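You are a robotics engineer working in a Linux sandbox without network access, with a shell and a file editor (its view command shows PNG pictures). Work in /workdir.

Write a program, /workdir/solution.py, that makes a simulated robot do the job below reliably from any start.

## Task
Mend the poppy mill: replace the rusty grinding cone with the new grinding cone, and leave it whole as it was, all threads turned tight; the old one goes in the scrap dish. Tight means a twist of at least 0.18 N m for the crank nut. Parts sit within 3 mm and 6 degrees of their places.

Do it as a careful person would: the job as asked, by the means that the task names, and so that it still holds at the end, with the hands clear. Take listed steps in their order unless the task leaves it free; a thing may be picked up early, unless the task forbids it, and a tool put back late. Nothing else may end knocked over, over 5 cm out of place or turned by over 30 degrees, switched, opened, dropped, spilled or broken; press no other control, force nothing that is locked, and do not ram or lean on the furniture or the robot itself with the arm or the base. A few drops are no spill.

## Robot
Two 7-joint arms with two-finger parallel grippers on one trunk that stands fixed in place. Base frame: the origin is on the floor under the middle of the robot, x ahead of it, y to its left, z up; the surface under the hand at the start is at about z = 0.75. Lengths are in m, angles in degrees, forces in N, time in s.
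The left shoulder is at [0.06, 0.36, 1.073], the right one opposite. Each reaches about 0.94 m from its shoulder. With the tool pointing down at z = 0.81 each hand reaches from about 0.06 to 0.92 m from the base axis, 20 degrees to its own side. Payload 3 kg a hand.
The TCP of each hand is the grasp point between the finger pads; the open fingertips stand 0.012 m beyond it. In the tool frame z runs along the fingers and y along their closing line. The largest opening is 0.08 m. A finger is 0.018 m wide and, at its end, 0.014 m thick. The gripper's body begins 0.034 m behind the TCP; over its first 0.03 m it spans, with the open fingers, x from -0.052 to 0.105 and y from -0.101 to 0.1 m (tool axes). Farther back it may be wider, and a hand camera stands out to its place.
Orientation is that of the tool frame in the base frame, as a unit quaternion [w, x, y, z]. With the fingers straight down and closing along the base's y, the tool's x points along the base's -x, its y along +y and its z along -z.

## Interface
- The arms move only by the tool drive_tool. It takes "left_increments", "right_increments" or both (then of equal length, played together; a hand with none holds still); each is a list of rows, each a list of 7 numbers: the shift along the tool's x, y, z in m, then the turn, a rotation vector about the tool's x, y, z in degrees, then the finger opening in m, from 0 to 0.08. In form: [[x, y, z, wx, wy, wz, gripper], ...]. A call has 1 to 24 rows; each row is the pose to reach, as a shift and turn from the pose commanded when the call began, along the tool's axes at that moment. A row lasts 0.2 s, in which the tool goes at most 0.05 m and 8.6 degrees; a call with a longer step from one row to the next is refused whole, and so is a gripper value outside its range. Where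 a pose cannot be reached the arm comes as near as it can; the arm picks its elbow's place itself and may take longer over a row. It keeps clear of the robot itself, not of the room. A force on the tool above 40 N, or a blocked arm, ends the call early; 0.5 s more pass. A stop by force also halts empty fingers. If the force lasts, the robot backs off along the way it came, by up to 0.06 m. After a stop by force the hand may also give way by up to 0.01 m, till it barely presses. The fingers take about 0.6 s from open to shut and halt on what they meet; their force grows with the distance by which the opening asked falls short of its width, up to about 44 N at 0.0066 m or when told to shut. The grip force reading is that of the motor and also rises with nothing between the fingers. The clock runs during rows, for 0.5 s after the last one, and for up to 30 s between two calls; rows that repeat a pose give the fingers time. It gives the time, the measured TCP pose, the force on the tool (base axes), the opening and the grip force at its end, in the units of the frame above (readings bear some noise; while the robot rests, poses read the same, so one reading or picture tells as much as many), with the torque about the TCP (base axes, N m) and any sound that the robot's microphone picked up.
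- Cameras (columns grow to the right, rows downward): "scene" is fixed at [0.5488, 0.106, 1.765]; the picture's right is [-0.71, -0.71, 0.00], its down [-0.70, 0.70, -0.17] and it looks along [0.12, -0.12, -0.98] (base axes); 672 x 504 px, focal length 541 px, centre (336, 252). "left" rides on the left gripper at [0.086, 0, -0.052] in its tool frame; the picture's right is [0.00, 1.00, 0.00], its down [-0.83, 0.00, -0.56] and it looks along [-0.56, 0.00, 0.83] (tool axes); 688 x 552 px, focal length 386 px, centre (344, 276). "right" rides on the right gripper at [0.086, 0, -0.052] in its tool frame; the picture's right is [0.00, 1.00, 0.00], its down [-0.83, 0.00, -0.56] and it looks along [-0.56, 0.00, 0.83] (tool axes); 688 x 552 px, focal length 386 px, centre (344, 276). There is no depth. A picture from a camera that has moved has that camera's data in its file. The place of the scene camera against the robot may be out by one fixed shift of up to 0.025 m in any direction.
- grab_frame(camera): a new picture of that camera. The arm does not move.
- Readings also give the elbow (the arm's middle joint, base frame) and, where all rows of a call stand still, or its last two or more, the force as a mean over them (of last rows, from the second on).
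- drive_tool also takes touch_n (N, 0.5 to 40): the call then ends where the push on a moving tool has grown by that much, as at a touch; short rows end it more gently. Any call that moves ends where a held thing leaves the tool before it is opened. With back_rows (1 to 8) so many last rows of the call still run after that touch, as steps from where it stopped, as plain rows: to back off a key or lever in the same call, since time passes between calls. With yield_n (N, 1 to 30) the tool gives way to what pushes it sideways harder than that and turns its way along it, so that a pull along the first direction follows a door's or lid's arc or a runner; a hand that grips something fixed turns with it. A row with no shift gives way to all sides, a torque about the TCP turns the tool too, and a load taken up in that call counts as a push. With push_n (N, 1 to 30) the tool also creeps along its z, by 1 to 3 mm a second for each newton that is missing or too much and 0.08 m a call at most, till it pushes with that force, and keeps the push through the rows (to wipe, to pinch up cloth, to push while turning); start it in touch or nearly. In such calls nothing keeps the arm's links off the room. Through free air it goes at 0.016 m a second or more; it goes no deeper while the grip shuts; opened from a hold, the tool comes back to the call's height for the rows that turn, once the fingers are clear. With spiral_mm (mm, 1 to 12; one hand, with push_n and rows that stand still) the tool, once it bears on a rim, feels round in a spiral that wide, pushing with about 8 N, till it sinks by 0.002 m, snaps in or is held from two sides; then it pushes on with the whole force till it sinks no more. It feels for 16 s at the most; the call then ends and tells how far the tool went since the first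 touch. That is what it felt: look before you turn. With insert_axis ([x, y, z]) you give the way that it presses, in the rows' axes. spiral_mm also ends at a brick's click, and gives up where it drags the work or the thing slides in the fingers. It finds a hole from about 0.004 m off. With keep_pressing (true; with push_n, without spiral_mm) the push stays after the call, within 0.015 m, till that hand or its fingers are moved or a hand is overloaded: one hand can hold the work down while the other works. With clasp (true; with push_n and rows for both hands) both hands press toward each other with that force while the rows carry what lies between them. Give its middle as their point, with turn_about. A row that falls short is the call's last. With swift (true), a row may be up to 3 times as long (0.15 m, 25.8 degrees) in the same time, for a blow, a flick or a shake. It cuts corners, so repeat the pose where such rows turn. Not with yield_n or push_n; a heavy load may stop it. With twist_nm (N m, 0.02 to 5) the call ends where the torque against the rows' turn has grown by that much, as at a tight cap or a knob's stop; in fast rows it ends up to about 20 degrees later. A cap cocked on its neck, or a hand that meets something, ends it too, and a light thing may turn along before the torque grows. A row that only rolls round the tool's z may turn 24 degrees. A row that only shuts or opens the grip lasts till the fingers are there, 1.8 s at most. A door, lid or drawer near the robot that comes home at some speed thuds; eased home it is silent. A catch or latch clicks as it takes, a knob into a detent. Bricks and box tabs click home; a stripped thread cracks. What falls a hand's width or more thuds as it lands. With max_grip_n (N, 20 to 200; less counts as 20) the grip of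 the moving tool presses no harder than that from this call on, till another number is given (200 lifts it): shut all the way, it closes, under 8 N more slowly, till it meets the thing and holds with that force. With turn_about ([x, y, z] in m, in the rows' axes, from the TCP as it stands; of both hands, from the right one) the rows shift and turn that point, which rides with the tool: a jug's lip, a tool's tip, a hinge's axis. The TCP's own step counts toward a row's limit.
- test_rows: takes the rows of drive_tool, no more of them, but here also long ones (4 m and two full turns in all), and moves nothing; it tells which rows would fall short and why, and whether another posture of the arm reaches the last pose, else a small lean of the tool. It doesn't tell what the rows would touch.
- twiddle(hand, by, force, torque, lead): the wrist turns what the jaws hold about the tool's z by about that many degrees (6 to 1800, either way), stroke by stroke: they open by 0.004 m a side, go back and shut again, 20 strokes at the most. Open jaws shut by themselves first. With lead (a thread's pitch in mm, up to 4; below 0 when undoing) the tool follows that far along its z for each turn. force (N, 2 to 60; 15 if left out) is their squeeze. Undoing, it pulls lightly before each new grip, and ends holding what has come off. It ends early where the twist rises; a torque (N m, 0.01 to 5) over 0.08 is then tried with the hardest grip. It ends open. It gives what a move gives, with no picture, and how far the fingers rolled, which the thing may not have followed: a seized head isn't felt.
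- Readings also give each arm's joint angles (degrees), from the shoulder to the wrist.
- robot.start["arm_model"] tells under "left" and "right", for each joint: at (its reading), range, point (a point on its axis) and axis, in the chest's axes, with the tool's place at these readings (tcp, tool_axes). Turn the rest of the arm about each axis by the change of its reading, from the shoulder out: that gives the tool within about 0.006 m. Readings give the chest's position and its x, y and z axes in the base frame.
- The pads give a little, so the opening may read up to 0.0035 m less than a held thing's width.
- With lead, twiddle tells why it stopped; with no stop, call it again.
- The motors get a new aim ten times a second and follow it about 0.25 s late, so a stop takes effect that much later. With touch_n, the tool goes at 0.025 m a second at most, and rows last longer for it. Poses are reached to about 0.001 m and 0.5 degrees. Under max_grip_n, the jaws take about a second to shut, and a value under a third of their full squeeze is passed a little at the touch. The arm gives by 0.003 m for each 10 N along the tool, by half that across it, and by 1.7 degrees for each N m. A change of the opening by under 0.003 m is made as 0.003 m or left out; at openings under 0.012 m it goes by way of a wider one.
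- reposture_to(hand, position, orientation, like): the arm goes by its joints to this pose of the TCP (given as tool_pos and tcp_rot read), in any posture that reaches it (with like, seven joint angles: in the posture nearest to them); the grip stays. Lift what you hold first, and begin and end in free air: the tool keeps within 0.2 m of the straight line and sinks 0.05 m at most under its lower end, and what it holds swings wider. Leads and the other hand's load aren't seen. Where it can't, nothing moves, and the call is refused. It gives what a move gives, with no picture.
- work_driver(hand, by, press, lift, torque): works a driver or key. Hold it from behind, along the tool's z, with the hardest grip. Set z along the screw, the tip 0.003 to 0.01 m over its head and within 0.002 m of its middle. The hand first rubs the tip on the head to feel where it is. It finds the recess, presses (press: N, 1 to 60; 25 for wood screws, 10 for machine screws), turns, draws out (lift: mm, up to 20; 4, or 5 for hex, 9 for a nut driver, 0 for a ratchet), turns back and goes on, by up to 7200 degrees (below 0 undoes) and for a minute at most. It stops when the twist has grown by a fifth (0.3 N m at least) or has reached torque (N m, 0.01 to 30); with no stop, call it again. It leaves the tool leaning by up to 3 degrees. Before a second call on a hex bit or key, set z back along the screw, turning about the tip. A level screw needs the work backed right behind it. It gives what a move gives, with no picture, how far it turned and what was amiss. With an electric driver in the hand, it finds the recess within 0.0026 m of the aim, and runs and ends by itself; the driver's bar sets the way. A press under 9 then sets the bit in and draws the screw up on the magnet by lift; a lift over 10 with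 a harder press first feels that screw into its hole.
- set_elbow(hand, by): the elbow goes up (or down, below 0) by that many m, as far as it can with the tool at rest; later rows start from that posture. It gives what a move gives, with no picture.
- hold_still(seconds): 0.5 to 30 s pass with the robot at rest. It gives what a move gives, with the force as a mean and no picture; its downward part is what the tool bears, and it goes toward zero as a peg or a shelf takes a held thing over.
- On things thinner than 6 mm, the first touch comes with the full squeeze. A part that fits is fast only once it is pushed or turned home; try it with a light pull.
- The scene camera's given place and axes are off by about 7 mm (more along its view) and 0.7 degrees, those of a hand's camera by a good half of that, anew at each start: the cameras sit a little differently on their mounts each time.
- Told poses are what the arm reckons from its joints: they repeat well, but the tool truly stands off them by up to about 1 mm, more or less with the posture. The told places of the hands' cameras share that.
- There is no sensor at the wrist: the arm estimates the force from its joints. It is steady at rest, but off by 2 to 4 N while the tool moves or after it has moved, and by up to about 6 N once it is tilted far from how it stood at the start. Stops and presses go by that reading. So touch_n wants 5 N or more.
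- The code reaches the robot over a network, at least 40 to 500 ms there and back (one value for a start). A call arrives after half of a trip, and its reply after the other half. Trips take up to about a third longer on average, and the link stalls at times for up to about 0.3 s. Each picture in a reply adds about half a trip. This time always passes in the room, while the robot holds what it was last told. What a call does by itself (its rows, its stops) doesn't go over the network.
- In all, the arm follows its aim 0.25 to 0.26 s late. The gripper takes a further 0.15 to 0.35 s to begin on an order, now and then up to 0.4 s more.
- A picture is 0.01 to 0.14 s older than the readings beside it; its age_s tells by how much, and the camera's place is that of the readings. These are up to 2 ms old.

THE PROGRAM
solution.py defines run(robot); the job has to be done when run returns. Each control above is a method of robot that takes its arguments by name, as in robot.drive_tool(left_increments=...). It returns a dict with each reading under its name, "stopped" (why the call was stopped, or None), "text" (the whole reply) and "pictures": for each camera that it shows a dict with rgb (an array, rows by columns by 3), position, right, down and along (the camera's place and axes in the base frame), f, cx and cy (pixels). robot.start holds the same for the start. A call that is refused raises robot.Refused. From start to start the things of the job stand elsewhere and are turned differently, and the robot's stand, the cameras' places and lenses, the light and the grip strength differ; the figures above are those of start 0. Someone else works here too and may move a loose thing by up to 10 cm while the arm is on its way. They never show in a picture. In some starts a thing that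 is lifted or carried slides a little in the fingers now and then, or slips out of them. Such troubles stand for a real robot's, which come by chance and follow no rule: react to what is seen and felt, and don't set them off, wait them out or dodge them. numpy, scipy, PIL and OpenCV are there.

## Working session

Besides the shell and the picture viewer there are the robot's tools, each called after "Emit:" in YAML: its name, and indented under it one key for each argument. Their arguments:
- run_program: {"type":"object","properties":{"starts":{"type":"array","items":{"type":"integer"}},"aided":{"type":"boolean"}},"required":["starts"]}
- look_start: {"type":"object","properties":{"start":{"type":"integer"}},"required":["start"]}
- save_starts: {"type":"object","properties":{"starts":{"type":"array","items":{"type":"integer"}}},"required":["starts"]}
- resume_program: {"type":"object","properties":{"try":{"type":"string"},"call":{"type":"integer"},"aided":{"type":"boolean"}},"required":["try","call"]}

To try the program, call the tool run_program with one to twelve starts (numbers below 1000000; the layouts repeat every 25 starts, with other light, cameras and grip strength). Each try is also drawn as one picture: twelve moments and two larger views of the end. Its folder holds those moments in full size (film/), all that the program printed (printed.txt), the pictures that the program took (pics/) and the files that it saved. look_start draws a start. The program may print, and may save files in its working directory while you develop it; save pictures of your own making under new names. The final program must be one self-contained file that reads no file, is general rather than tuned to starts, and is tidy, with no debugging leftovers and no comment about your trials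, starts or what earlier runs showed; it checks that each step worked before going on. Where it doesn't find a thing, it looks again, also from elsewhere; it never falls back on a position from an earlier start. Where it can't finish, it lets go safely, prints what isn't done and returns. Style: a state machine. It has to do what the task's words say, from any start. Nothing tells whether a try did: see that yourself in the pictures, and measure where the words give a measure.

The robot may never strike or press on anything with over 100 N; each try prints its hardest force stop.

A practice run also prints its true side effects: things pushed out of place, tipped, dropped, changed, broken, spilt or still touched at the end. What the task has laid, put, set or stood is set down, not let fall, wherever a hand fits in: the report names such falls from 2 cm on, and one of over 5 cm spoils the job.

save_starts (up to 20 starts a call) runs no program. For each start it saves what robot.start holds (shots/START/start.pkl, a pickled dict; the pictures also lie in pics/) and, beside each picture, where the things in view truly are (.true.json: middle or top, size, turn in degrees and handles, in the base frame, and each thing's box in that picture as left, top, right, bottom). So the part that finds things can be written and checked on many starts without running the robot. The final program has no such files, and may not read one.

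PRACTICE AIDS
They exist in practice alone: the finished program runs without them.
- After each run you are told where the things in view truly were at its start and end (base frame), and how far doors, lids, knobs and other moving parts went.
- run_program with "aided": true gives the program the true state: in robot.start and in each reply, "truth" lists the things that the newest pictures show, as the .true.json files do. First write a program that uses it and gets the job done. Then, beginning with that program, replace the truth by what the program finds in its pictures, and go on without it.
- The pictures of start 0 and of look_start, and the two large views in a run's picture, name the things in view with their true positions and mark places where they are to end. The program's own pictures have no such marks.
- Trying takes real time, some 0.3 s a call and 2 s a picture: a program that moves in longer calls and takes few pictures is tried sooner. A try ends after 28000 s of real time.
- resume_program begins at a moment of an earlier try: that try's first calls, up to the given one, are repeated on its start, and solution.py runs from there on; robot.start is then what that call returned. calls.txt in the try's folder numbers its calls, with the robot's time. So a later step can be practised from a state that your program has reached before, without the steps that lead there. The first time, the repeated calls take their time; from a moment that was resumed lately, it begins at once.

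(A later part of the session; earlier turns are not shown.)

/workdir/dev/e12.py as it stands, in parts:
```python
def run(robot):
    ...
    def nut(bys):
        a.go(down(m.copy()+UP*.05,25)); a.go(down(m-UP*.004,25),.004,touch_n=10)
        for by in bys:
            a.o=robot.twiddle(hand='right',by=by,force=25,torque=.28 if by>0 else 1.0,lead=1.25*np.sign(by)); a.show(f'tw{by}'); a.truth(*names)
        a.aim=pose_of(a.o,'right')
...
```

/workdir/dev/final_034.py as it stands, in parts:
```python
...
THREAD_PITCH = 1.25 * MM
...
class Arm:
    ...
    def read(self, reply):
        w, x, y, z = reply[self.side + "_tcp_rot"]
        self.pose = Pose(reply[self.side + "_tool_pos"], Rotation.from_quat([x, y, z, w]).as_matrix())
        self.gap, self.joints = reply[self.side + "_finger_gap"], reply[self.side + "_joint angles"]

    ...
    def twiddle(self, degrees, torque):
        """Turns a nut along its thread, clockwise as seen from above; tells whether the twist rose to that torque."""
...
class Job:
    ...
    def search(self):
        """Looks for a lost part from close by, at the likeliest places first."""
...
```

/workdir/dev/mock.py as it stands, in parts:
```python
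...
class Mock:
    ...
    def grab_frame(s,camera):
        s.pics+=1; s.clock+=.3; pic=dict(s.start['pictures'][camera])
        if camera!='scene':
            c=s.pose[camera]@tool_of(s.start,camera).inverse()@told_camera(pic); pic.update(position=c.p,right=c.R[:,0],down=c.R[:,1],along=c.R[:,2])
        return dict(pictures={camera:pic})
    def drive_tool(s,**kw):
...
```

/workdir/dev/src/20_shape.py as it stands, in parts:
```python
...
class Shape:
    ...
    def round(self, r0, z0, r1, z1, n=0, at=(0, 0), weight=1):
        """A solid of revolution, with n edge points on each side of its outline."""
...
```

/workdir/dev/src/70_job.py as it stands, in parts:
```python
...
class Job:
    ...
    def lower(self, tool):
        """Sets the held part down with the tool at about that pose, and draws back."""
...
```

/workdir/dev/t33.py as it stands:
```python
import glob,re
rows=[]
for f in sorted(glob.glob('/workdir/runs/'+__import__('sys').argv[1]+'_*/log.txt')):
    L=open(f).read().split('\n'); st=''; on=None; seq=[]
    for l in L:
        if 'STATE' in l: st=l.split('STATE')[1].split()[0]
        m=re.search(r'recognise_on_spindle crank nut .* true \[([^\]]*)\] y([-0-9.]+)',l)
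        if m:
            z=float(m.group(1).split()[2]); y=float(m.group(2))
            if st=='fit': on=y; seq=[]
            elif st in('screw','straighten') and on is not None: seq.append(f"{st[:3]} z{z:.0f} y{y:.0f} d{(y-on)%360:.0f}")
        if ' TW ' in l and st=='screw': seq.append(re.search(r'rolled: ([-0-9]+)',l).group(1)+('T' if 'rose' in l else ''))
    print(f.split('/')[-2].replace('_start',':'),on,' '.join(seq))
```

Emit:
resume_program:
  try: "034_start234"
  call: 178

```text
start 234: the program ran to its end; ended at 844 s after 133 calls; force stops 0; side effects: none; picture: runs/036_start234/film.png
truly, at the start (base frame, m): grinding cone middle [0.727, -0.151, 0.784], turned 21.0 degrees; bearing bridge middle [0.765, 0.02, 0.871], turned -90.0 degrees; mill crank middle [0.765, -0.021, 0.897], turned -90.0 degrees; crank nut middle [0.765, 0.02, 0.898], turned -90.0 degrees; rusty grinding cone middle [0.765, 0.02, 0.844], turned -90.0 degrees; dish top [0.71, 0.225, 0.766], turned -90.0 degrees; scrap dish middle [0.71, 0.225, 0.771], turned -90.0 degrees; poppy mill middle [0.765, 0.02, 0.832], turned -90.0 degrees
truly, at the end (base frame, m): grinding cone middle [0.765, 0.02, 0.844], turned 41.0 degrees; bearing bridge middle [0.764, 0.02, 0.871], turned -90.0 degrees; mill crank middle [0.765, -0.021, 0.897], turned -90.0 degrees; crank nut middle [0.765, 0.02, 0.898], turned -114.0 degrees; rusty grinding cone middle [0.71, 0.225, 0.788], turned -90.0 degrees; dish top [0.71, 0.225, 0.766], turned -90.0 degrees; poppy mill middle [0.765, 0.02, 0.832], turned -90.0 degrees; mill work board middle [0.795, 0.02, 0.756], turned -90.0 degrees; scrap dish middle [0.71, 0.225, 0.771], turned -90.0 degrees; mill leaflet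 middle [1.085, 0.02, 0.883], turned -90.0 degrees
left open -0.162 loaded -0.257 open -0.130  twist 0.111
left open -0.130 loaded -0.164 open -0.114  twist 0.042
left open -0.099 loaded -0.114 open -0.056  twist 0.037
left open -0.049 loaded -0.089 open -0.071  twist 0.029
```

Emit:
resume_program:
  try: "034_start237"
  call: 182

```text
start 237: the program ran to its end; ended at 847 s after 133 calls; force stops 0; side effects: none; picture: runs/037_start237/film.png
truly, at the start (base frame, m): grinding cone middle [0.701, -0.225, 0.784], turned 165.0 degrees; bearing bridge middle [0.765, -0.08, 0.871], turned -90.0 degrees; mill crank middle [0.765, -0.122, 0.897], turned -90.0 degrees; crank nut middle [0.765, -0.08, 0.898], turned -90.0 degrees; rusty grinding cone middle [0.765, -0.08, 0.844], turned -90.0 degrees; dish top [0.71, 0.125, 0.766], turned -90.0 degrees; scrap dish middle [0.71, 0.125, 0.771], turned -90.0 degrees; poppy mill middle [0.765, -0.08, 0.832], turned -90.0 degrees
truly, at the end (base frame, m): grinding cone middle [0.765, -0.08, 0.844], turned 175.0 degrees; bearing bridge middle [0.764, -0.08, 0.871], turned -90.0 degrees; mill crank middle [0.764, -0.122, 0.897], turned -90.0 degrees; crank nut middle [0.765, -0.08, 0.898], turned 69.0 degrees; rusty grinding cone middle [0.7, 0.118, 0.788], turned -90.0 degrees; dish top [0.71, 0.125, 0.766], turned -90.0 degrees; poppy mill middle [0.765, -0.08, 0.832], turned -90.0 degrees; mill work board middle [0.795, -0.08, 0.756], turned -90.0 degrees; scrap dish middle [0.71, 0.125, 0.771], turned -90.0 degrees; mill leaflet middle [1.085, -0.08, 0.883], turned -90.0 degrees
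right open -0.119 loaded -0.258 open -0.109  twist 0.144
right open -0.115 loaded -0.184 open -0.099  twist 0.077
right open -0.100 loaded -0.098 open -0.048  twist 0.024
right open -0.044 loaded -0.274 open -0.270  twist 0.117
```

Emit:
resume_program:
  try: "034_start236"
  call: 162

```text
start 236: the program ran to its end; ended at 732 s after 133 calls; force stops 0; side effects: none; picture: runs/038_start236/film.png
truly, at the start (base frame, m): grinding cone middle [0.651, -0.26, 0.784], turned -70.0 degrees; bearing bridge middle [0.765, -0.08, 0.871], turned -90.0 degrees; mill crank middle [0.765, -0.122, 0.897], turned -90.0 degrees; crank nut middle [0.765, -0.08, 0.898], turned -90.0 degrees; rusty grinding cone middle [0.765, -0.08, 0.844], turned -90.0 degrees; dish top [0.71, 0.125, 0.766], turned -90.0 degrees; scrap dish middle [0.71, 0.125, 0.771], turned -90.0 degrees; poppy mill middle [0.765, -0.08, 0.832], turned -90.0 degrees
truly, at the end (base frame, m): grinding cone middle [0.765, -0.08, 0.844], turned -61.0 degrees; bearing bridge middle [0.765, -0.081, 0.871], turned -90.0 degrees; mill crank middle [0.765, -0.122, 0.897], turned -90.0 degrees; crank nut middle [0.765, -0.08, 0.898], turned 71.0 degrees; rusty grinding cone middle [0.7, 0.117, 0.788], turned -90.0 degrees; dish top [0.71, 0.125, 0.766], turned -90.0 degrees; poppy mill middle [0.765, -0.08, 0.832], turned -90.0 degrees; mill work board middle [0.795, -0.08, 0.756], turned -90.0 degrees; scrap dish middle [0.71, 0.125, 0.771], turned -90.0 degrees; mill leaflet middle [1.085, -0.08, 0.883], turned -90.0 degrees
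right open -0.013 loaded -0.063 open 0.069  twist 0.091
right open 0.069 loaded 0.014 open 0.069  twist 0.055
right open 0.060 loaded -0.046 open 0.039  twist 0.096
right open 0.039 loaded 0.030 open 0.041  twist 0.010
```

```bash
cd /workdir
cat > dev/torque_probe.py <<'EOF'
import numpy as np


def run(robot):
    s = robot.start
    side = min(("left", "right"), key=lambda k: s[k + "_tool_pos"][2])

    def drive(rows, **k):
        return robot.drive_tool(**{side + "_increments": rows}, **k)

    def tz(r):
        return r[side + "_wrist_torque"][2]

    def series(n):
        return [tz(robot.hold_still(seconds=0.5)) for _ in range(n)]

    print("open", np.round(np.mean(series(6)), 3))
    r = drive([[0, 0, 0, 0, 0, 0, 0.0]] * 5, max_grip_n=200)
    j0, t0 = r[side + "_joint angles"][6], r["clock"]
    print("shut", np.round(np.mean(series(4)), 3), r[side + "_finger_gap"])
    for i in range(20):
        r = drive([[0, 0, 0, 0, 0, -2.0, 0.0]])
        print(f"cmd {2 * (i + 1):3d} j7 {r[side + '_joint angles'][6] - j0:6.1f} Tz {tz(r):6.2f} t {r['clock'] - t0:5.1f}")
    drive([[0, 0, 0, 0, 0, 0, 0.04]] * 4)
    print("open", np.round(np.mean(series(6)), 3))
EOF
cp dev/torque_probe.py solution.py
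```

```text
(no output)
```

Emit:
resume_program:
  try: "034_start234"
  call: 178

```text
start 234: the program ran to its end; ended at 712 s after 38 calls; force stops 0; side effects: none; picture: runs/039_start234/film.png
truly, at the start (base frame, m): grinding cone middle [0.727, -0.151, 0.784], turned 21.0 degrees; bearing bridge middle [0.765, 0.02, 0.871], turned -90.0 degrees; mill crank middle [0.765, -0.021, 0.897], turned -90.0 degrees; crank nut middle [0.765, 0.02, 0.898], turned -90.0 degrees; rusty grinding cone middle [0.765, 0.02, 0.844], turned -90.0 degrees; dish top [0.71, 0.225, 0.766], turned -90.0 degrees; scrap dish middle [0.71, 0.225, 0.771], turned -90.0 degrees; poppy mill middle [0.765, 0.02, 0.832], turned -90.0 degrees
truly, at the end (base frame, m): grinding cone middle [0.765, 0.02, 0.844], turned 41.0 degrees; bearing bridge middle [0.764, 0.02, 0.871], turned -90.0 degrees; mill crank middle [0.765, -0.021, 0.897], turned -90.0 degrees; crank nut middle [0.765, 0.02, 0.898], turned -81.0 degrees; rusty grinding cone middle [0.71, 0.225, 0.788], turned -90.0 degrees; dish top [0.71, 0.225, 0.766], turned -90.0 degrees; poppy mill middle [0.765, 0.02, 0.832], turned -90.0 degrees; mill work board middle [0.795, 0.02, 0.756], turned -90.0 degrees; scrap dish middle [0.71, 0.225, 0.771], turned -90.0 degrees; mill leaflet middle [1.085, 0.02, 0.883], turned -90.0 degrees
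open -0.19
shut -0.255 0.0252
cmd   2 j7    1.5 Tz  -0.43 t   6.1
cmd   4 j7    3.4 Tz  -0.45 t   7.1
cmd   6 j7    5.4 Tz  -0.34 t   8.1
cmd   8 j7    7.4 Tz  -0.24 t   9.1
cmd  10 j7    9.2 Tz  -0.29 t  10.1
cmd  12 j7   11.3 Tz  -0.28 t  11.0
cmd  14 j7   13.2 Tz  -0.17 t  12.0
cmd  16 j7   15.1 Tz  -0.09 t  13.1
cmd  18 j7   17.0 Tz  -0.06 t  14.0
cmd  20 j7   19.0 Tz  -0.09 t  15.0
cmd  22 j7   21.1 Tz   0.01 t  16.0
cmd  24 j7   22.7 Tz   0.03 t  17.0
cmd  26 j7   24.6 Tz  -0.10 t  18.1
cmd  28 j7   26.7 Tz  -0.11 t  19.1
cmd  30 j7   28.8 Tz  -0.07 t  20.1
cmd  32 j7   30.2 Tz  -0.06 t  21.1
cmd  34 j7   32.2 Tz  -0.08 t  22.1
cmd  36 j7   34.3 Tz  -0.03 t  23.1
cmd  38 j7   36.0 Tz  -0.13 t  24.1
cmd  40 j7   38.1 Tz  -0.15 t  25.2
open -0.133
```

Emit:
resume_program:
  try: "034_start236"
  call: 162

```text
start 236: the program ran to its end; ended at 621 s after 38 calls; force stops 0; side effects: none; picture: runs/040_start236/film.png
truly, at the start (base frame, m): grinding cone middle [0.651, -0.26, 0.784], turned -70.0 degrees; bearing bridge middle [0.765, -0.08, 0.871], turned -90.0 degrees; mill crank middle [0.765, -0.122, 0.897], turned -90.0 degrees; crank nut middle [0.765, -0.08, 0.898], turned -90.0 degrees; rusty grinding cone middle [0.765, -0.08, 0.844], turned -90.0 degrees; dish top [0.71, 0.125, 0.766], turned -90.0 degrees; scrap dish middle [0.71, 0.125, 0.771], turned -90.0 degrees; poppy mill middle [0.765, -0.08, 0.832], turned -90.0 degrees
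truly, at the end (base frame, m): grinding cone middle [0.765, -0.08, 0.844], turned -61.0 degrees; bearing bridge middle [0.765, -0.081, 0.871], turned -90.0 degrees; mill crank middle [0.765, -0.122, 0.897], turned -90.0 degrees; crank nut middle [0.765, -0.08, 0.898], turned 104.0 degrees; rusty grinding cone middle [0.7, 0.117, 0.788], turned -90.0 degrees; dish top [0.71, 0.125, 0.766], turned -90.0 degrees; poppy mill middle [0.765, -0.08, 0.832], turned -90.0 degrees; mill work board middle [0.795, -0.08, 0.756], turned -90.0 degrees; scrap dish middle [0.71, 0.125, 0.771], turned -90.0 degrees; mill leaflet middle [1.085, -0.08, 0.883], turned -90.0 degrees
open -0.107
shut -0.123 0.0255
cmd   2 j7   -1.1 Tz  -0.27 t   5.0
cmd   4 j7   -3.2 Tz  -0.27 t   5.8
cmd   6 j7   -5.0 Tz  -0.24 t   6.5
cmd   8 j7   -7.0 Tz  -0.13 t   7.3
cmd  10 j7   -8.8 Tz  -0.06 t   8.1
cmd  12 j7  -10.7 Tz  -0.10 t   8.8
cmd  14 j7  -12.6 Tz  -0.08 t   9.6
cmd  16 j7  -14.5 Tz  -0.13 t  10.4
cmd  18 j7  -16.5 Tz  -0.19 t  11.1
cmd  20 j7  -18.4 Tz  -0.28 t  11.9
cmd  22 j7  -20.4 Tz  -0.14 t  12.7
cmd  24 j7  -21.9 Tz  -0.21 t  13.4
cmd  26 j7  -24.0 Tz  -0.21 t  14.2
cmd  28 j7  -25.9 Tz  -0.08 t  15.0
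cmd  30 j7  -27.6 Tz  -0.06 t  15.7
cmd  32 j7  -29.6 Tz   0.01 t  16.5
cmd  34 j7  -31.5 Tz  -0.02 t  17.3
cmd  36 j7  -33.2 Tz   0.05 t  18.0
cmd  38 j7  -35.1 Tz   0.07 t  18.8
cmd  40 j7  -37.0 Tz   0.01 t  19.6
open 0.027
```

Emit:
resume_program:
  try: "034_start237"
  call: 182

```text
start 237: the program ran to its end; ended at 720 s after 38 calls; force stops 0; side effects: none; picture: runs/041_start237/film.png
truly, at the start (base frame, m): grinding cone middle [0.701, -0.225, 0.784], turned 165.0 degrees; bearing bridge middle [0.765, -0.08, 0.871], turned -90.0 degrees; mill crank middle [0.765, -0.122, 0.897], turned -90.0 degrees; crank nut middle [0.765, -0.08, 0.898], turned -90.0 degrees; rusty grinding cone middle [0.765, -0.08, 0.844], turned -90.0 degrees; dish top [0.71, 0.125, 0.766], turned -90.0 degrees; scrap dish middle [0.71, 0.125, 0.771], turned -90.0 degrees; poppy mill middle [0.765, -0.08, 0.832], turned -90.0 degrees
truly, at the end (base frame, m): grinding cone middle [0.765, -0.08, 0.844], turned 175.0 degrees; bearing bridge middle [0.764, -0.08, 0.871], turned -90.0 degrees; mill crank middle [0.764, -0.122, 0.897], turned -91.0 degrees; crank nut middle [0.765, -0.08, 0.898], turned 102.0 degrees; rusty grinding cone middle [0.7, 0.118, 0.788], turned -90.0 degrees; dish top [0.71, 0.125, 0.766], turned -90.0 degrees; poppy mill middle [0.765, -0.08, 0.832], turned -90.0 degrees; mill work board middle [0.795, -0.08, 0.756], turned -90.0 degrees; scrap dish middle [0.71, 0.125, 0.771], turned -90.0 degrees; mill leaflet middle [1.085, -0.08, 0.883], turned -90.0 degrees
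open -0.125
shut -0.148 0.0253
cmd   2 j7   -1.5 Tz  -0.32 t   5.8
cmd   4 j7   -3.4 Tz  -0.45 t   6.7
cmd   6 j7   -5.4 Tz  -0.37 t   7.7
cmd   8 j7   -7.3 Tz  -0.21 t   8.7
cmd  10 j7   -9.4 Tz  -0.24 t   9.6
cmd  12 j7  -11.2 Tz  -0.23 t  10.5
cmd  14 j7  -13.1 Tz  -0.35 t  11.4
cmd  16 j7  -14.9 Tz  -0.23 t  12.4
cmd  18 j7  -16.9 Tz  -0.20 t  13.3
cmd  20 j7  -18.8 Tz  -0.11 t  14.2
cmd  22 j7  -20.7 Tz  -0.16 t  15.2
cmd  24 j7  -22.7 Tz  -0.10 t  16.1
cmd  26 j7  -24.7 Tz  -0.16 t  17.1
cmd  28 j7  -26.6 Tz  -0.13 t  18.0
cmd  30 j7  -28.3 Tz  -0.16 t  18.9
cmd  32 j7  -30.2 Tz  -0.22 t  19.8
cmd  34 j7  -31.9 Tz  -0.20 t  20.7
cmd  36 j7  -34.0 Tz  -0.22 t  21.6
cmd  38 j7  -35.7 Tz  -0.21 t  22.5
cmd  40 j7  -37.9 Tz  -0.08 t  23.4
open -0.115
```

Emit:
resume_program:
  try: "034_start234"
  call: 13

```text
start 234: the program ran to its end; ended at 74 s after 38 calls; force stops 0; side effects: none; picture: runs/042_start234/film.png
truly, at the start (base frame, m): grinding cone middle [0.727, -0.151, 0.784], turned 21.0 degrees; bearing bridge middle [0.765, 0.02, 0.871], turned -90.0 degrees; mill crank middle [0.765, -0.021, 0.897], turned -90.0 degrees; crank nut middle [0.765, 0.02, 0.898], turned -90.0 degrees; rusty grinding cone middle [0.765, 0.02, 0.844], turned -90.0 degrees; dish top [0.71, 0.225, 0.766], turned -90.0 degrees; scrap dish middle [0.71, 0.225, 0.771], turned -90.0 degrees; poppy mill middle [0.765, 0.02, 0.832], turned -90.0 degrees
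truly, at the end (base frame, m): grinding cone middle [0.727, -0.151, 0.784], turned 21.0 degrees; bearing bridge middle [0.765, 0.02, 0.871], turned -90.0 degrees; mill crank middle [0.765, -0.021, 0.897], turned -90.0 degrees; crank nut middle [0.765, 0.02, 0.898], turned -49.0 degrees; rusty grinding cone middle [0.765, 0.02, 0.844], turned -90.0 degrees; dish top [0.71, 0.225, 0.766], turned -90.0 degrees; poppy mill middle [0.765, 0.02, 0.832], turned -90.0 degrees; mill work board middle [0.795, 0.02, 0.756], turned -90.0 degrees; scrap dish middle [0.71, 0.225, 0.771], turned -90.0 degrees; mill leaflet middle [1.085, 0.02, 0.883], turned -90.0 degrees
open 0.042
shut -0.005 0.0262
cmd   2 j7    1.4 Tz  -0.17 t   6.1
cmd   4 j7    3.4 Tz  -0.09 t   7.1
cmd   6 j7    5.4 Tz  -0.08 t   8.0
cmd   8 j7    7.5 Tz  -0.06 t   9.0
cmd  10 j7    9.5 Tz  -0.03 t  10.0
cmd  12 j7   11.1 Tz  -0.06 t  11.0
cmd  14 j7   13.1 Tz  -0.04 t  12.0
cmd  16 j7   15.1 Tz  -0.03 t  13.0
cmd  18 j7   17.0 Tz  -0.04 t  14.0
cmd  20 j7   18.8 Tz  -0.08 t  15.0
cmd  22 j7   20.8 Tz  -0.15 t  16.0
cmd  24 j7   22.4 Tz  -0.11 t  17.0
cmd  26 j7   24.7 Tz  -0.15 t  18.0
cmd  28 j7   26.2 Tz  -0.13 t  19.0
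cmd  30 j7   28.4 Tz  -0.11 t  19.9
cmd  32 j7   30.1 Tz  -0.16 t  20.9
cmd  34 j7   31.8 Tz  -0.17 t  21.9
cmd  36 j7   33.9 Tz  -0.16 t  22.9
cmd  38 j7   35.7 Tz  -0.09 t  23.9
cmd  40 j7   37.9 Tz  -0.08 t  24.9
open -0.06
```

Emit:
resume_program:
  try: "034_start236"
  call: 13

```text
start 236: the program ran to its end; ended at 60 s after 38 calls; force stops 0; side effects: none; picture: runs/043_start236/film.png
truly, at the start (base frame, m): grinding cone middle [0.651, -0.26, 0.784], turned -70.0 degrees; bearing bridge middle [0.765, -0.08, 0.871], turned -90.0 degrees; mill crank middle [0.765, -0.122, 0.897], turned -90.0 degrees; crank nut middle [0.765, -0.08, 0.898], turned -90.0 degrees; rusty grinding cone middle [0.765, -0.08, 0.844], turned -90.0 degrees; dish top [0.71, 0.125, 0.766], turned -90.0 degrees; scrap dish middle [0.71, 0.125, 0.771], turned -90.0 degrees; poppy mill middle [0.765, -0.08, 0.832], turned -90.0 degrees
truly, at the end (base frame, m): grinding cone middle [0.651, -0.26, 0.784], turned -70.0 degrees; bearing bridge middle [0.765, -0.08, 0.871], turned -90.0 degrees; mill crank middle [0.765, -0.122, 0.897], turned -90.0 degrees; crank nut middle [0.765, -0.08, 0.898], turned -41.0 degrees; rusty grinding cone middle [0.765, -0.08, 0.844], turned -90.0 degrees; dish top [0.71, 0.125, 0.766], turned -90.0 degrees; poppy mill middle [0.765, -0.08, 0.832], turned -90.0 degrees; mill work board middle [0.795, -0.08, 0.756], turned -90.0 degrees; scrap dish middle [0.71, 0.125, 0.771], turned -90.0 degrees; mill leaflet middle [1.085, -0.08, 0.883], turned -90.0 degrees
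open 0.03
shut -0.1 0.0264
cmd   2 j7   -1.6 Tz  -0.12 t   5.0
cmd   4 j7   -3.5 Tz  -0.12 t   5.7
cmd   6 j7   -5.5 Tz   0.04 t   6.5
cmd   8 j7   -7.5 Tz   0.20 t   7.3
cmd  10 j7   -9.5 Tz   0.11 t   8.0
cmd  12 j7  -11.4 Tz   0.05 t   8.8
cmd  14 j7  -13.3 Tz   0.07 t   9.5
cmd  16 j7  -14.8 Tz  -0.07 t  10.3
cmd  18 j7  -16.9 Tz  -0.01 t  11.1
cmd  20 j7  -18.6 Tz   0.03 t  11.8
cmd  22 j7  -20.4 Tz   0.00 t  12.6
cmd  24 j7  -22.3 Tz   0.03 t  13.4
cmd  26 j7  -24.1 Tz   0.03 t  14.1
cmd  28 j7  -26.2 Tz   0.11 t  15.0
cmd  30 j7  -28.0 Tz   0.06 t  15.8
cmd  32 j7  -29.7 Tz   0.03 t  16.5
cmd  34 j7  -31.6 Tz   0.04 t  17.3
cmd  36 j7  -33.5 Tz   0.06 t  18.1
cmd  38 j7  -35.6 Tz   0.09 t  18.8
cmd  40 j7  -37.3 Tz   0.01 t  19.6
open 0.04
```

```bash
cd /workdir
cat > dev/torque_probe.py <<'EOF'
import numpy as np


def run(robot):
    s = robot.start
    side = min(("left", "right"), key=lambda k: s[k + "_tool_pos"][2])

    def drive(rows, **k):
        return robot.drive_tool(**{side + "_increments": rows}, **k)

    def tz(r):
        return r[side + "_wrist_torque"][2]

    def nut():
        r = robot.grab_frame(camera=side)
        t = r.get("truth")
        t = t if isinstance(t, list) else list(t.values()) if t else []
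        return [str(x)[:200] for x in t if "crank nut" in str(x)][:1]

    curves = []
    for k in range(10):
        print(k, nut())
        drive([[0, 0, 0, 0, 0, 0, 0.0]] * 5, max_grip_n=200)
        c = [tz(drive([[0, 0, 0, 0, 0, -3.0, 0.0]])) for _ in range(12)]
        curves.append(np.mean(c[-4:]) - np.array(c))
        print(np.round(curves[-1], 2))
        drive([[0, 0, 0, 0, 0, 0, 0.04]] * 4)
        r = robot.twiddle(hand=side, by=360, force=25, torque=0.28, lead=1.25)
        print("rose to the torque" in r["text"])
    print("mean", np.round(np.mean(curves, axis=0), 3))
    print("sem ", np.round(np.std(curves, axis=0) / 3, 3))
EOF
grep -n "^THREAD_PITCH" dev/final_034.py
P=$(python - <<'EOF'
import re
print(re.search(r"^THREAD_PITCH = ([0-9.]+)", open('/workdir/dev/final_034.py').read(), re.M).group(1))
EOF
); echo $P; sed -i "s/lead=1.25/lead=$P/" dev/torque_probe.py; grep -n lead dev/torque_probe.py
cp dev/torque_probe.py solution.py
```

```text
621:THREAD_PITCH = 1.25 * MM
1.25
28:        r = robot.twiddle(hand=side, by=360, force=25, torque=0.28, lead=1.25)
```

Emit:
resume_program:
  try: "034_start236"
  call: 162
  aided: true

```text
start 236: the program ran to its end; ended at 857 s after 160 calls; force stops 0; side effects: none; picture: runs/044_start236/film.png
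truly, at the start (base frame, m): grinding cone middle [0.651, -0.26, 0.784], turned -70.0 degrees; bearing bridge middle [0.765, -0.08, 0.871], turned -90.0 degrees; mill crank middle [0.765, -0.122, 0.897], turned -90.0 degrees; crank nut middle [0.765, -0.08, 0.898], turned -90.0 degrees; rusty grinding cone middle [0.765, -0.08, 0.844], turned -90.0 degrees; dish top [0.71, 0.125, 0.766], turned -90.0 degrees; scrap dish middle [0.71, 0.125, 0.771], turned -90.0 degrees; poppy mill middle [0.765, -0.08, 0.832], turned -90.0 degrees
truly, at the end (base frame, m): grinding cone middle [0.765, -0.08, 0.844], turned -61.0 degrees; bearing bridge middle [0.765, -0.081, 0.871], turned -90.0 degrees; mill crank middle [0.765, -0.122, 0.897], turned -90.0 degrees; crank nut middle [0.765, -0.08, 0.898], turned 67.0 degrees; rusty grinding cone middle [0.7, 0.117, 0.788], turned -90.0 degrees; dish top [0.71, 0.125, 0.766], turned -90.0 degrees; poppy mill middle [0.765, -0.08, 0.832], turned -90.0 degrees; mill work board middle [0.795, -0.08, 0.756], turned -90.0 degrees; scrap dish middle [0.71, 0.125, 0.771], turned -90.0 degrees; mill leaflet middle [1.085, -0.08, 0.883], turned -90.0 degrees
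0 ["{'name': 'crank nut', 'centre': [0.765, -0.08, 0.898], 'size': [0.028, 0.028, 0.016], 'yaw': 64.0, 'tilt': 0, 'foot_top_z': [0.89, 0.906]}"]
[ 0.31  0.24  0.32  0.25  0.19  0.15  0.09  0.08  0.03  0.05 -0.06 -0.01]
True
1 ["{'name': 'crank nut', 'centre': [0.765, -0.08, 0.898], 'size': [0.028, 0.028, 0.016], 'yaw': 68.0, 'tilt': 0, 'foot_top_z': [0.89, 0.906]}"]
[ 0.18  0.18  0.11  0.24  0.11  0.04 -0.03  0.02  0.02  0.04 -0.   -0.06]
True
2 ["{'name': 'crank nut', 'centre': [0.765, -0.08, 0.898], 'size': [0.028, 0.028, 0.016], 'yaw': 65.0, 'tilt': 0, 'foot_top_z': [0.89, 0.906]}"]
[ 0.16  0.12  0.16  0.06  0.08 -0.02 -0.08 -0.04 -0.06  0.06  0.02 -0.02]
True
3 ["{'name': 'crank nut', 'centre': [0.765, -0.08, 0.898], 'size': [0.028, 0.028, 0.016], 'yaw': 62.0, 'tilt': 0, 'foot_top_z': [0.89, 0.906]}"]
[ 0.25  0.29  0.23  0.1  -0.01 -0.11  0.04  0.16  0.14 -0.04 -0.09 -0.02]
True
4 ["{'name': 'crank nut', 'centre': [0.765, -0.08, 0.898], 'size': [0.028, 0.028, 0.016], 'yaw': 67.0, 'tilt': 0, 'foot_top_z': [0.89, 0.906]}"]
[ 0.22  0.19  0.15  0.16  0.05 -0.06  0.02 -0.07  0.02 -0.04  0.01  0.01]
True
5 ["{'name': 'crank nut', 'centre': [0.765, -0.08, 0.898], 'size': [0.028, 0.028, 0.016], 'yaw': 68.0, 'tilt': 0, 'foot_top_z': [0.89, 0.906]}"]
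[ 0.35  0.18  0.15  0.19  0.03  0.19  0.19  0.07  0.05 -0.    0.02 -0.06]
True
6 ["{'name': 'crank nut', 'centre': [0.765, -0.08, 0.898], 'size': [0.028, 0.028, 0.016], 'yaw': 64.0, 'tilt': 0, 'foot_top_z': [0.89, 0.906]}"]
[ 0.27  0.25  0.15  0.18  0.17  0.15  0.16  0.02 -0.04 -0.01  0.03  0.01]
True
7 ["{'name': 'crank nut', 'centre': [0.765, -0.08, 0.898], 'size': [0.028, 0.028, 0.016], 'yaw': 66.0, 'tilt': 0, 'foot_top_z': [0.89, 0.906]}"]
[ 0.2   0.09  0.05  0.05 -0.04 -0.03  0.01  0.    0.05  0.01  0.01 -0.07]
True
8 ["{'name': 'crank nut', 'centre': [0.765, -0.08, 0.898], 'size': [0.028, 0.028, 0.016], 'yaw': 70.0, 'tilt': 0, 'foot_top_z': [0.89, 0.906]}"]
[ 0.01 -0.05 -0.06 -0.07  0.03 -0.12  0.01 -0.05  0.03 -0.   -0.05  0.03]
True
9 ["{'name': 'crank nut', 'centre': [0.765, -0.08, 0.898], 'size': [0.028, 0.028, 0.016], 'yaw': 65.0, 'tilt': 0, 'foot_top_z': [0.89, 0.906]}"]
[ 0.38  0.35  0.29  0.12  0.17  0.13  0.08 -0.02 -0.05  0.08 -0.02 -0.02]
True
mean [ 0.232  0.184  0.154  0.129  0.078  0.032  0.048  0.016  0.019  0.016
 -0.014 -0.021]
sem  [0.034 0.036 0.035 0.031 0.025 0.037 0.027 0.022 0.018 0.013 0.013 0.01 ]
```

```bash
cd /workdir; grep -rn "^TIGHTEN_TO" dev/old | sort | tail -20; ls dev/*.md dev/*.txt 2>/dev/null
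cat > dev/torque_probe.py <<'EOF'
import numpy as np


def run(robot):
    s = robot.start
    side = min(("left", "right"), key=lambda k: s[k + "_tool_pos"][2])

    def drive(rows, **k):
        return robot.drive_tool(**{side + "_increments": rows}, **k)

    def tz(r):
        return r[side + "_wrist_torque"][2]

    def yaws():
        r = robot.grab_frame(camera=side)
        t = r.get("truth")
        t = t if isinstance(t, list) else list(t.values()) if t else []
        return [(x["name"], x.get("yaw")) for x in t if x["name"] in ("crank nut", "mill crank", "poppy mill", "bearing bridge")]

    for torque in (0.33, 0.33, 0.33, 0.33, 0.33, 0.38, 0.38, 0.38, 0.45, 0.45):
        drive([[0, 0, 0, 0, 0, 0, 0.0]] * 5, max_grip_n=200)
        c = [tz(drive([[0, 0, 0, 0, 0, -4.0, 0.0]])) for _ in range(12)]
        print(np.round(np.mean(c[-3:]) - np.array(c), 2))
        drive([[0, 0, 0, 0, 0, 0, 0.04]] * 4)
        r = robot.twiddle(hand=side, by=360, force=25, torque=torque, lead=1.25)
        print(torque, "rose to the torque" in r["text"], yaws(), [l for l in r["text"].split("\n") if "sound" in l.lower() or "crack" in l.lower()])
    print(r["text"][-900:])
EOF
cp dev/torque_probe.py solution.py
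```

```text
dev/old/src_017/70_job.py:8:TIGHTEN_TO = 0.28
dev/old/src_025/70_job.py:8:TIGHTEN_TO = 0.28
dev/old/src_026/70_job.py:8:TIGHTEN_TO = 0.28
dev/old/src_030/70_job.py:8:TIGHTEN_TO = 0.28
dev/old/src_031/70_job.py:8:TIGHTEN_TO = 0.28
dev/old/src_033/70_job.py:8:TIGHTEN_TO = 0.28
dev/a.txt
dev/b.txt
```

Emit:
resume_program:
  try: "034_start236"
  call: 162
  aided: true

```text
start 236: the program ran to its end; ended at 886 s after 160 calls; force stops 0; side effects: none; picture: runs/045_start236/film.png
truly, at the start (base frame, m): grinding cone middle [0.651, -0.26, 0.784], turned -70.0 degrees; bearing bridge middle [0.765, -0.08, 0.871], turned -90.0 degrees; mill crank middle [0.765, -0.122, 0.897], turned -90.0 degrees; crank nut middle [0.765, -0.08, 0.898], turned -90.0 degrees; rusty grinding cone middle [0.765, -0.08, 0.844], turned -90.0 degrees; dish top [0.71, 0.125, 0.766], turned -90.0 degrees; scrap dish middle [0.71, 0.125, 0.771], turned -90.0 degrees; poppy mill middle [0.765, -0.08, 0.832], turned -90.0 degrees
truly, at the end (base frame, m): grinding cone middle [0.765, -0.081, 0.844], turned -61.0 degrees; bearing bridge middle [0.765, -0.081, 0.871], turned -90.0 degrees; mill crank middle [0.765, -0.122, 0.897], turned -90.0 degrees; crank nut middle [0.765, -0.08, 0.898], turned 58.0 degrees; rusty grinding cone middle [0.7, 0.117, 0.788], turned -90.0 degrees; dish top [0.71, 0.125, 0.766], turned -90.0 degrees; poppy mill middle [0.765, -0.08, 0.832], turned -90.0 degrees; mill work board middle [0.795, -0.08, 0.756], turned -90.0 degrees; scrap dish middle [0.71, 0.125, 0.771], turned -90.0 degrees; mill leaflet middle [1.085, -0.08, 0.883], turned -90.0 degrees
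.03  0.02 -0.02 -0.   -0.01  0.02]
0.33 True [('bearing bridge', -90.0), ('mill crank', -90.0), ('crank nut', 63.0), ('poppy mill', -90.0)] []
[ 0.18  0.17  0.12  0.    0.01  0.09  0.06  0.17  0.06  0.02  0.01 -0.03]
0.33 True [('bearing bridge', -90.0), ('mill crank', -90.0), ('crank nut', 63.0), ('poppy mill', -90.0)] []
[ 0.25  0.09 -0.02  0.03 -0.02 -0.11  0.01  0.12 -0.   -0.06  0.01  0.06]
0.33 True [('bearing bridge', -90.0), ('mill crank', -90.0), ('crank nut', 62.0), ('poppy mill', -90.0)] []
[ 0.07  0.1   0.18  0.06  0.06 -0.05 -0.07 -0.01  0.13  0.04 -0.03 -0.  ]
0.33 True [('bearing bridge', -90.0), ('mill crank', -90.0), ('crank nut', 63.0), ('poppy mill', -90.0)] []
[ 0.2  -0.03  0.08  0.01 -0.02 -0.15 -0.01  0.02  0.    0.03  0.04 -0.08]
0.38 False [('bearing bridge', -90.0), ('mill crank', -90.0), ('crank nut', 58.0), ('poppy mill', -90.0)] []
[ 0.36  0.29  0.2   0.1   0.1   0.15  0.05  0.02 -0.05  0.03  0.   -0.04]
0.38 True [('bearing bridge', -90.0), ('mill crank', -90.0), ('crank nut', 59.0), ('poppy mill', -90.0)] []
[ 0.18  0.14  0.15  0.    0.07 -0.01 -0.03  0.03 -0.1  -0.08  0.02  0.05]
0.38 True [('bearing bridge', -90.0), ('mill crank', -90.0), ('crank nut', 60.0), ('poppy mill', -90.0)] []
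[ 0.4   0.17  0.4   0.28  0.21  0.25  0.16  0.17  0.14 -0.08  0.1  -0.01]
0.45 True [('bearing bridge', -90.0), ('mill crank', -90.0), ('crank nut', 57.0), ('poppy mill', -90.0)] []
[-0.14  0.29  0.28  0.25  0.02  0.17  0.05 -0.01  0.    0.01  0.03 -0.04]
0.45 True [('bearing bridge', -90.0), ('mill crank', -90.0), ('crank nut', 58.0), ('poppy mill', -90.0)] []
clock: 886.0
left_tool_pos: [0.4006, 0.4594, 1.0803]
left_tcp_rot: [0.0, 0.0, 1.0, 0.0]
left_contact_force: [-1.2, 0.7, -0.1]
left_mean force: [-1.13, 0.74, -0.03]
left_wrist_torque: [-0.16, -0.12, 0.07]
left_finger_gap: 0.08
left_grasp_force: 0.1
left_joint angles: [0.1, -36.5, -14.9, 150.7, -9.7, 65.2, -7.9]
left_elbow: [-0.064, 0.3809, 1.374]
right_tool_pos: [0.7642, -0.0803, 0.9036]
right_tcp_rot: [-0.001, 0.965, 0.264, 0.002]
right_contact_force: [-0.6, -0.8, 0.1]
right_mean force: [-0.45, -0.89, 0.04]
right_wrist_torque: [0.25, -0.12, 0.08]
right_finger_gap: 0.04
right_grasp_force: 0.1
right_joint angles: [0.3, 53.9, 33.4, 68.7, -29.3, 65.3, -176.0]
right_elbow: [0.3561, -0.3129, 1.2038]
chest position: [0.0001, 0.0001, 1.073]
chest axes: [[1.0, 0.0, 0.0], [0.0, 1.0, 0.0], [0.0, 0.0, 1.0]]
fingers rolled: 37.0
strokes: 2
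stopped: the twist at the wrist rose to the torque asked for
```

Emit:
resume_program:
  try: "034_start234"
  call: 178
  aided: true

```text
start 234: the program ran to its end; ended at 997 s after 160 calls; force stops 0; side effects: none; picture: runs/046_start234/film.png
truly, at the start (base frame, m): grinding cone middle [0.727, -0.151, 0.784], turned 21.0 degrees; bearing bridge middle [0.765, 0.02, 0.871], turned -90.0 degrees; mill crank middle [0.765, -0.021, 0.897], turned -90.0 degrees; crank nut middle [0.765, 0.02, 0.898], turned -90.0 degrees; rusty grinding cone middle [0.765, 0.02, 0.844], turned -90.0 degrees; dish top [0.71, 0.225, 0.766], turned -90.0 degrees; scrap dish middle [0.71, 0.225, 0.771], turned -90.0 degrees; poppy mill middle [0.765, 0.02, 0.832], turned -90.0 degrees
truly, at the end (base frame, m): grinding cone middle [0.764, 0.021, 0.844], turned 41.0 degrees; bearing bridge middle [0.763, 0.021, 0.871], turned -90.0 degrees; mill crank middle [0.764, -0.021, 0.897], turned -90.0 degrees; crank nut middle [0.764, 0.021, 0.898], turned -126.0 degrees; rusty grinding cone middle [0.71, 0.226, 0.788], turned -90.0 degrees; dish top [0.71, 0.225, 0.766], turned -90.0 degrees; poppy mill middle [0.764, 0.021, 0.832], turned -90.0 degrees; mill work board middle [0.795, 0.02, 0.756], turned -90.0 degrees; scrap dish middle [0.71, 0.225, 0.771], turned -90.0 degrees; mill leaflet middle [1.085, 0.02, 0.883], turned -90.0 degrees
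.    0.01 -0.01]
0.33 True [('bearing bridge', -90.0), ('mill crank', -90.0), ('crank nut', -121.0), ('poppy mill', -90.0)] []
[ 0.43  0.31  0.25  0.18  0.16  0.23  0.29  0.07  0.06  0.02 -0.04  0.01]
0.33 True [('bearing bridge', -90.0), ('mill crank', -90.0), ('crank nut', -121.0), ('poppy mill', -90.0)] []
[ 0.29  0.29  0.04  0.11 -0.02 -0.13 -0.06  0.12  0.04 -0.    0.01 -0.  ]
0.33 True [('bearing bridge', -90.0), ('mill crank', -90.0), ('crank nut', -118.0), ('poppy mill', -90.0)] []
[ 0.22  0.14  0.02  0.   -0.04 -0.24 -0.19 -0.24 -0.07 -0.06  0.03  0.02]
0.33 True [('bearing bridge', -90.0), ('mill crank', -90.0), ('crank nut', -121.0), ('poppy mill', -90.0)] []
[ 0.05  0.15  0.17  0.29  0.22  0.03  0.06  0.01  0.    0.   -0.05  0.05]
0.38 True [('bearing bridge', -90.0), ('mill crank', -90.0), ('crank nut', -126.0), ('poppy mill', -90.0)] []
[ 0.29  0.3   0.2   0.1  -0.05 -0.08 -0.06 -0.03  0.03  0.01 -0.01  0.01]
0.38 True [('bearing bridge', -90.0), ('mill crank', -90.0), ('crank nut', -124.0), ('poppy mill', -90.0)] []
[ 0.4   0.25  0.13  0.09  0.16  0.06 -0.04  0.03 -0.02 -0.03 -0.03  0.05]
0.38 True [('bearing bridge', -90.0), ('mill crank', -90.0), ('crank nut', -124.0), ('poppy mill', -90.0)] []
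[ 0.32  0.19  0.28  0.17  0.09  0.14  0.01 -0.02  0.04  0.04 -0.03 -0.02]
0.45 True [('bearing bridge', -90.0), ('mill crank', -90.0), ('crank nut', -127.0), ('poppy mill', -90.0)] []
[ 0.2   0.15  0.18  0.17  0.1   0.13  0.04  0.03 -0.02 -0.03 -0.    0.04]
0.45 True [('bearing bridge', -90.0), ('mill crank', -90.0), ('crank nut', -126.0), ('poppy mill', -90.0)] []
clock: 996.9
left_tool_pos: [0.764, 0.0206, 0.9067]
left_tcp_rot: [0.001, -0.623, 0.783, 0.001]
left_contact_force: [2.3, -2.4, 1.4]
left_mean force: [2.48, -2.41, 1.49]
left_wrist_torque: [0.5, 0.37, -0.06]
left_finger_gap: 0.0403
left_grasp_force: 0.1
left_joint angles: [57.1, 84.4, -86.8, 52.5, 83.5, 90.8, 81.7]
left_elbow: [0.2999, 0.1399, 1.099]
right_tool_pos: [0.4004, -0.4599, 1.0795]
right_tcp_rot: [0.0, 0.001, 1.0, -0.002]
right_contact_force: [0.0, 1.1, -0.7]
right_mean force: [-0.02, 1.06, -0.74]
right_wrist_torque: [-0.36, -0.03, -0.09]
right_finger_gap: 0.0343
right_grasp_force: 0.0
right_joint angles: [-6.6, -35.7, -8.8, 150.9, -5.9, 64.5, -11.1]
right_elbow: [-0.0589, -0.3592, 1.3772]
chest position: [0.0, 0.0, 1.0729]
chest axes: [[1.0, 0.0, 0.0], [0.0, 1.0, 0.0], [0.0, 0.0, 1.0]]
fingers rolled: 21.0
strokes: 2
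stopped: the twist at the wrist rose to the torque asked for
```

```bash
cd /workdir; cp dev/final_034.py solution.py; md5sum solution.py runs/034_start234/solution.py; ls runs | tail -5
grep -h " TW " runs/033_start222/log.txt | cut -c1-260 | head -8
for f in runs/03[0-3]_*/log.txt; do echo -n "$(basename $(dirname $f)) "; grep -o -E "grasp[_a-z]*[: =]+[0-9.]+|gf[ =:]*[0-9.]+" $f | grep -o -E "[0-9.]+$" | sort -n | tail -1; echo; done | grep -v '^$' | head -60; sed -n 20,26p runs/033_start222/log.txt | cut -c1-260
```

```text
f47b070f39a5d7d0c055321687e296e5  solution.py
f47b070f39a5d7d0c055321687e296e5  runs/034_start234/solution.py
042_start234
043_start236
044_start236
045_start236
046_start234
[14 96]    TW {'hand': 'right', 'by': -1800, 'force': 25, 'torque': 1.0, 'lead': -1.25} -> [765.3 -80.6 908.6] f[-0.8 -0.6 -0.4] gap42.0 gf0.1 q7 -196.8 ['fingers rolled: -1010.0', 'strokes: 6']
[15 160]    TW {'hand': 'right', 'by': -1800, 'force': 25, 'torque': 1.0, 'lead': -1.25} -> [765.2 -80.7 913.2] f[ 0.7 -0.2  1.6] gap40.6 gf0.0 q7 -187.6 ['fingers rolled: -710.0', 'strokes: 5']
[16 206]    TW {'hand': 'right', 'by': -1800, 'force': 25, 'torque': 1.0, 'lead': -1.25} -> [764.7 -80.6 920.1] f[ 1.   0.6 -2.1] gap25.5 gf20.7 q7 -187.9 ['fingers rolled: -540.0', 'strokes: 4', 'stopped: it has come off its thread and is still held']
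[163 512]    TW {'hand': 'right', 'by': 1800, 'force': 25, 'torque': 0.28, 'lead': 1.25} -> [764.7 -79.7 907.3] f[ 0.7 -0.4 -1.5] gap42.3 gf0.1 q7 107.7 ['fingers rolled: 1030.0', 'strokes: 7']
[164 575]    TW {'hand': 'right', 'by': 1800, 'force': 25, 'torque': 0.28, 'lead': 1.25} -> [764.7 -80.9 902.8] f[-1.3 -0.3  0. ] gap43.1 gf0.0 q7 107.7 ['fingers rolled: 900.0', 'strokes: 6']
[165 613]    TW {'hand': 'right', 'by': 728, 'force': 25, 'torque': 0.28, 'lead': 1.25} -> [765.5 -81.4 901. ] f[-1.2  0.5 -0.1] gap42.6 gf0.0 q7 66.8 ['fingers rolled: 326.0', 'strokes: 4', 'stopped: the twist at the wrist rose to the torque asked for']
030_start107 40.7
030_start111 35.7
030_start114 33.8
030_start116 32.8
030_start118 29.5
030_start122 31.6
030_start130 40.0
030_start134 41.7
030_start143 41.6
030_start145 42.8
030_start149 43.7
030_start27 30.7
031_start130 40.8
031_start200 45.6
031_start201 40.5
031_start202 38.8
031_start203 37.7
031_start204 41.7
031_start205 29.5
031_start206 33.6
031_start207 30.5
031_start208 29.6
031_start209 35.7
031_start210 40.7
032_start130 40.6
032_start211 33.4
032_start212 35.7
032_start213 44.7
032_start214 42.6
032_start215 41.0
032_start216 35.8
032_start217 31.8
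032_start218 35.7
032_start219 37.8
032_start220 40.7
032_start221 43.6
033_start222 35.7
033_start223 39.7
033_start224 44.5
033_start225 33.9
033_start226 36.6
033_start227 32.7
033_start228 41.8
033_start229 33.7
033_start230 34.7
033_start231 33.6
033_start232 37.7
033_start233 38.7
[13 27]    r 8r [ 0.  0. 30.] [-0. -0.  0.] g40 {'touch_n': 10} -> [764.  -80.9 902. ] f[ 0.6 -0.5  0.8] tz0.22 gap40.0 gf0.1 q [26, 49, -7, 69, 6, 62, 77]  
[14 96]    TW {'hand': 'right', 'by': -1800, 'force': 25, 'torque': 1.0, 'lead': -1.25} -> [765.3 -80.6 908.6] f[-0.8 -0.6 -0.4] gap42.0 gf0.1 q7 -196.8 ['fingers rolled: -1010.0', 'strokes: 6']
[15 160]    TW {'hand': 'right', 'by': -1800, 'force': 25, 'torque': 1.0, 'lead': -1.25} -> [765.2 -80.7 913.2] f[ 0.7 -0.2  1.6] gap40.6 gf0.0 q7 -187.6 ['fingers rolled: -710.0', 'strokes: 5']
[16 206]    TW {'hand': 'right', 'by': -1800, 'force': 25, 'torque': 1.0, 'lead': -1.25} -> [764.7 -80.6 920.1] f[ 1.   0.6 -2.1] gap25.5 gf20.7 q7 -187.9 ['fingers rolled: -540.0', 'strokes: 4', 'stopped: it has come off its thread and is still held']
[17 208]    r 1r [0. 0. 0.] [0. 0. 0.] g0  -> [764.7 -80.6 920. ] f[ 1.   0.6 -2.2] tz-0.03 gap25.2 gf34.7 q [0, 53, 34, 67, -30, 68, -188]  
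[17 208] STATE lift crank nut
[18 209]    r 2r [-0.  0. -6.] [-0. -0. -0.] g0 {'touch_n': 20} -> [764.9 -80.8 926.5] f[ 1.2  1.7 -2.3] tz-0.11 gap25.2 gf34.5 q [0, 53, 35, 67, -30, 68, -188]  
```

```bash
cd /workdir; for r in 030 031 032 033; do python dev/t33.py $r; done | cut -c1-220
```

```text
030:107 -2.0 1060 900 326T scr z898 y-121 d241
030:111 -180.0 1020 910 326T scr z898 y65 d245
030:114 -1.0 1060 900 326T scr z898 y-118 d243 str z898 y1 d2 124T scr z898 y-120 d241
030:116 -178.0 1050 900 326T scr z898 y65 d243
030:118 -2.0 1070 900 326T scr z898 y-118 d244
030:122 -180.0 1030 900 353T scr z898 y61 d241
030:130 None 
030:134 -2.0 1060 900 326T scr z898 y-134 d228
030:143 -1.0 1060 900 325T scr z898 y-119 d242
030:145 -1.0 1060 900 325T scr z898 y-118 d243
030:149 -177.0 1050 900 326T scr z898 y66 d243
030:27 -1.0 1060 900 318T scr z898 y-118 d243
031:130 None 
031:200 -1.0 1060 900 325T scr z898 y-119 d242
031:201 176.0 1040 900 326T scr z898 y60 d244
031:202 -1.0 1060 900 326T scr z898 y-118 d243
031:203 -179.0 1030 900 325T scr z898 y66 d245
031:204 180.0 1020 910 325T scr z898 y64 d244
031:205 137.0 1040 900 318T scr z898 y16 d239 str z898 y136 d359 64T scr z898 y24 d247
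031:206 1.0 1060 900 325T scr z898 y-116 d243
031:207 -1.0 1060 900 326T scr z898 y-117 d244
031:208 -2.0 1080 890 286T scr z898 y-118 d244
031:209 -1.0 1060 900 326T scr z898 y-132 d229 str z898 y-12 d349 124T scr z898 y-133 d228
031:210 -168.0 1060 900 301T scr z898 y75 d243
032:130 -140.0 1010 910 scr z899 y102 d242 364T scr z898 y104 d244
032:211 -179.0 1030 900 326T scr z898 y66 d245
032:212 179.0 1020 900 364T scr z898 y62 d243
032:213 180.0 1030 900 326T scr z898 y66 d246
032:214 0.0 1060 900 326T scr z898 y-116 d244
032:215 -177.0 1050 900 326T scr z898 y67 d244
032:216 -174.0 1030 900 364T scr z898 y67 d241
032:217 -122.0 980 900 403T scr z898 y122 d244
032:218 0.0 1060 900 326T scr z898 y-118 d242
032:219 -1.0 1060 900 326T scr z898 y-117 d244
032:220 -1.0 1060 900 326T scr z898 y-119 d242
032:221 -177.0 1050 900 326T scr z898 y64 d241
033:222 -180.0 1030 900 326T scr z898 y65 d245
033:223 -1.0 1060 900 326T scr z898 y-119 d242
033:224 -177.0 1050 900 325T scr z898 y68 d245
033:225 -1.0 1080 890 326T scr z898 y-119 d242
033:226 179.0 1030 890 364T scr z898 y60 d241
033:227 -2.0 1060 900 scr z899 y-161 d201 320T scr z898 y-118 d244
033:228 -180.0 1030 900 scr z899 y58 d238 326T scr z898 y65 d245
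033:229 -180.0 1030 900 325T scr z898 y64 d244
033:230 129.0 1030 900 326T scr z898 y11 d242
033:231 0.0 1060 900 325T scr z898 y-117 d243
033:232 -1.0 1060 900 325T scr z898 y-118 d243
033:233 8.0 1080 900 301T scr z898 y-108 d244
```

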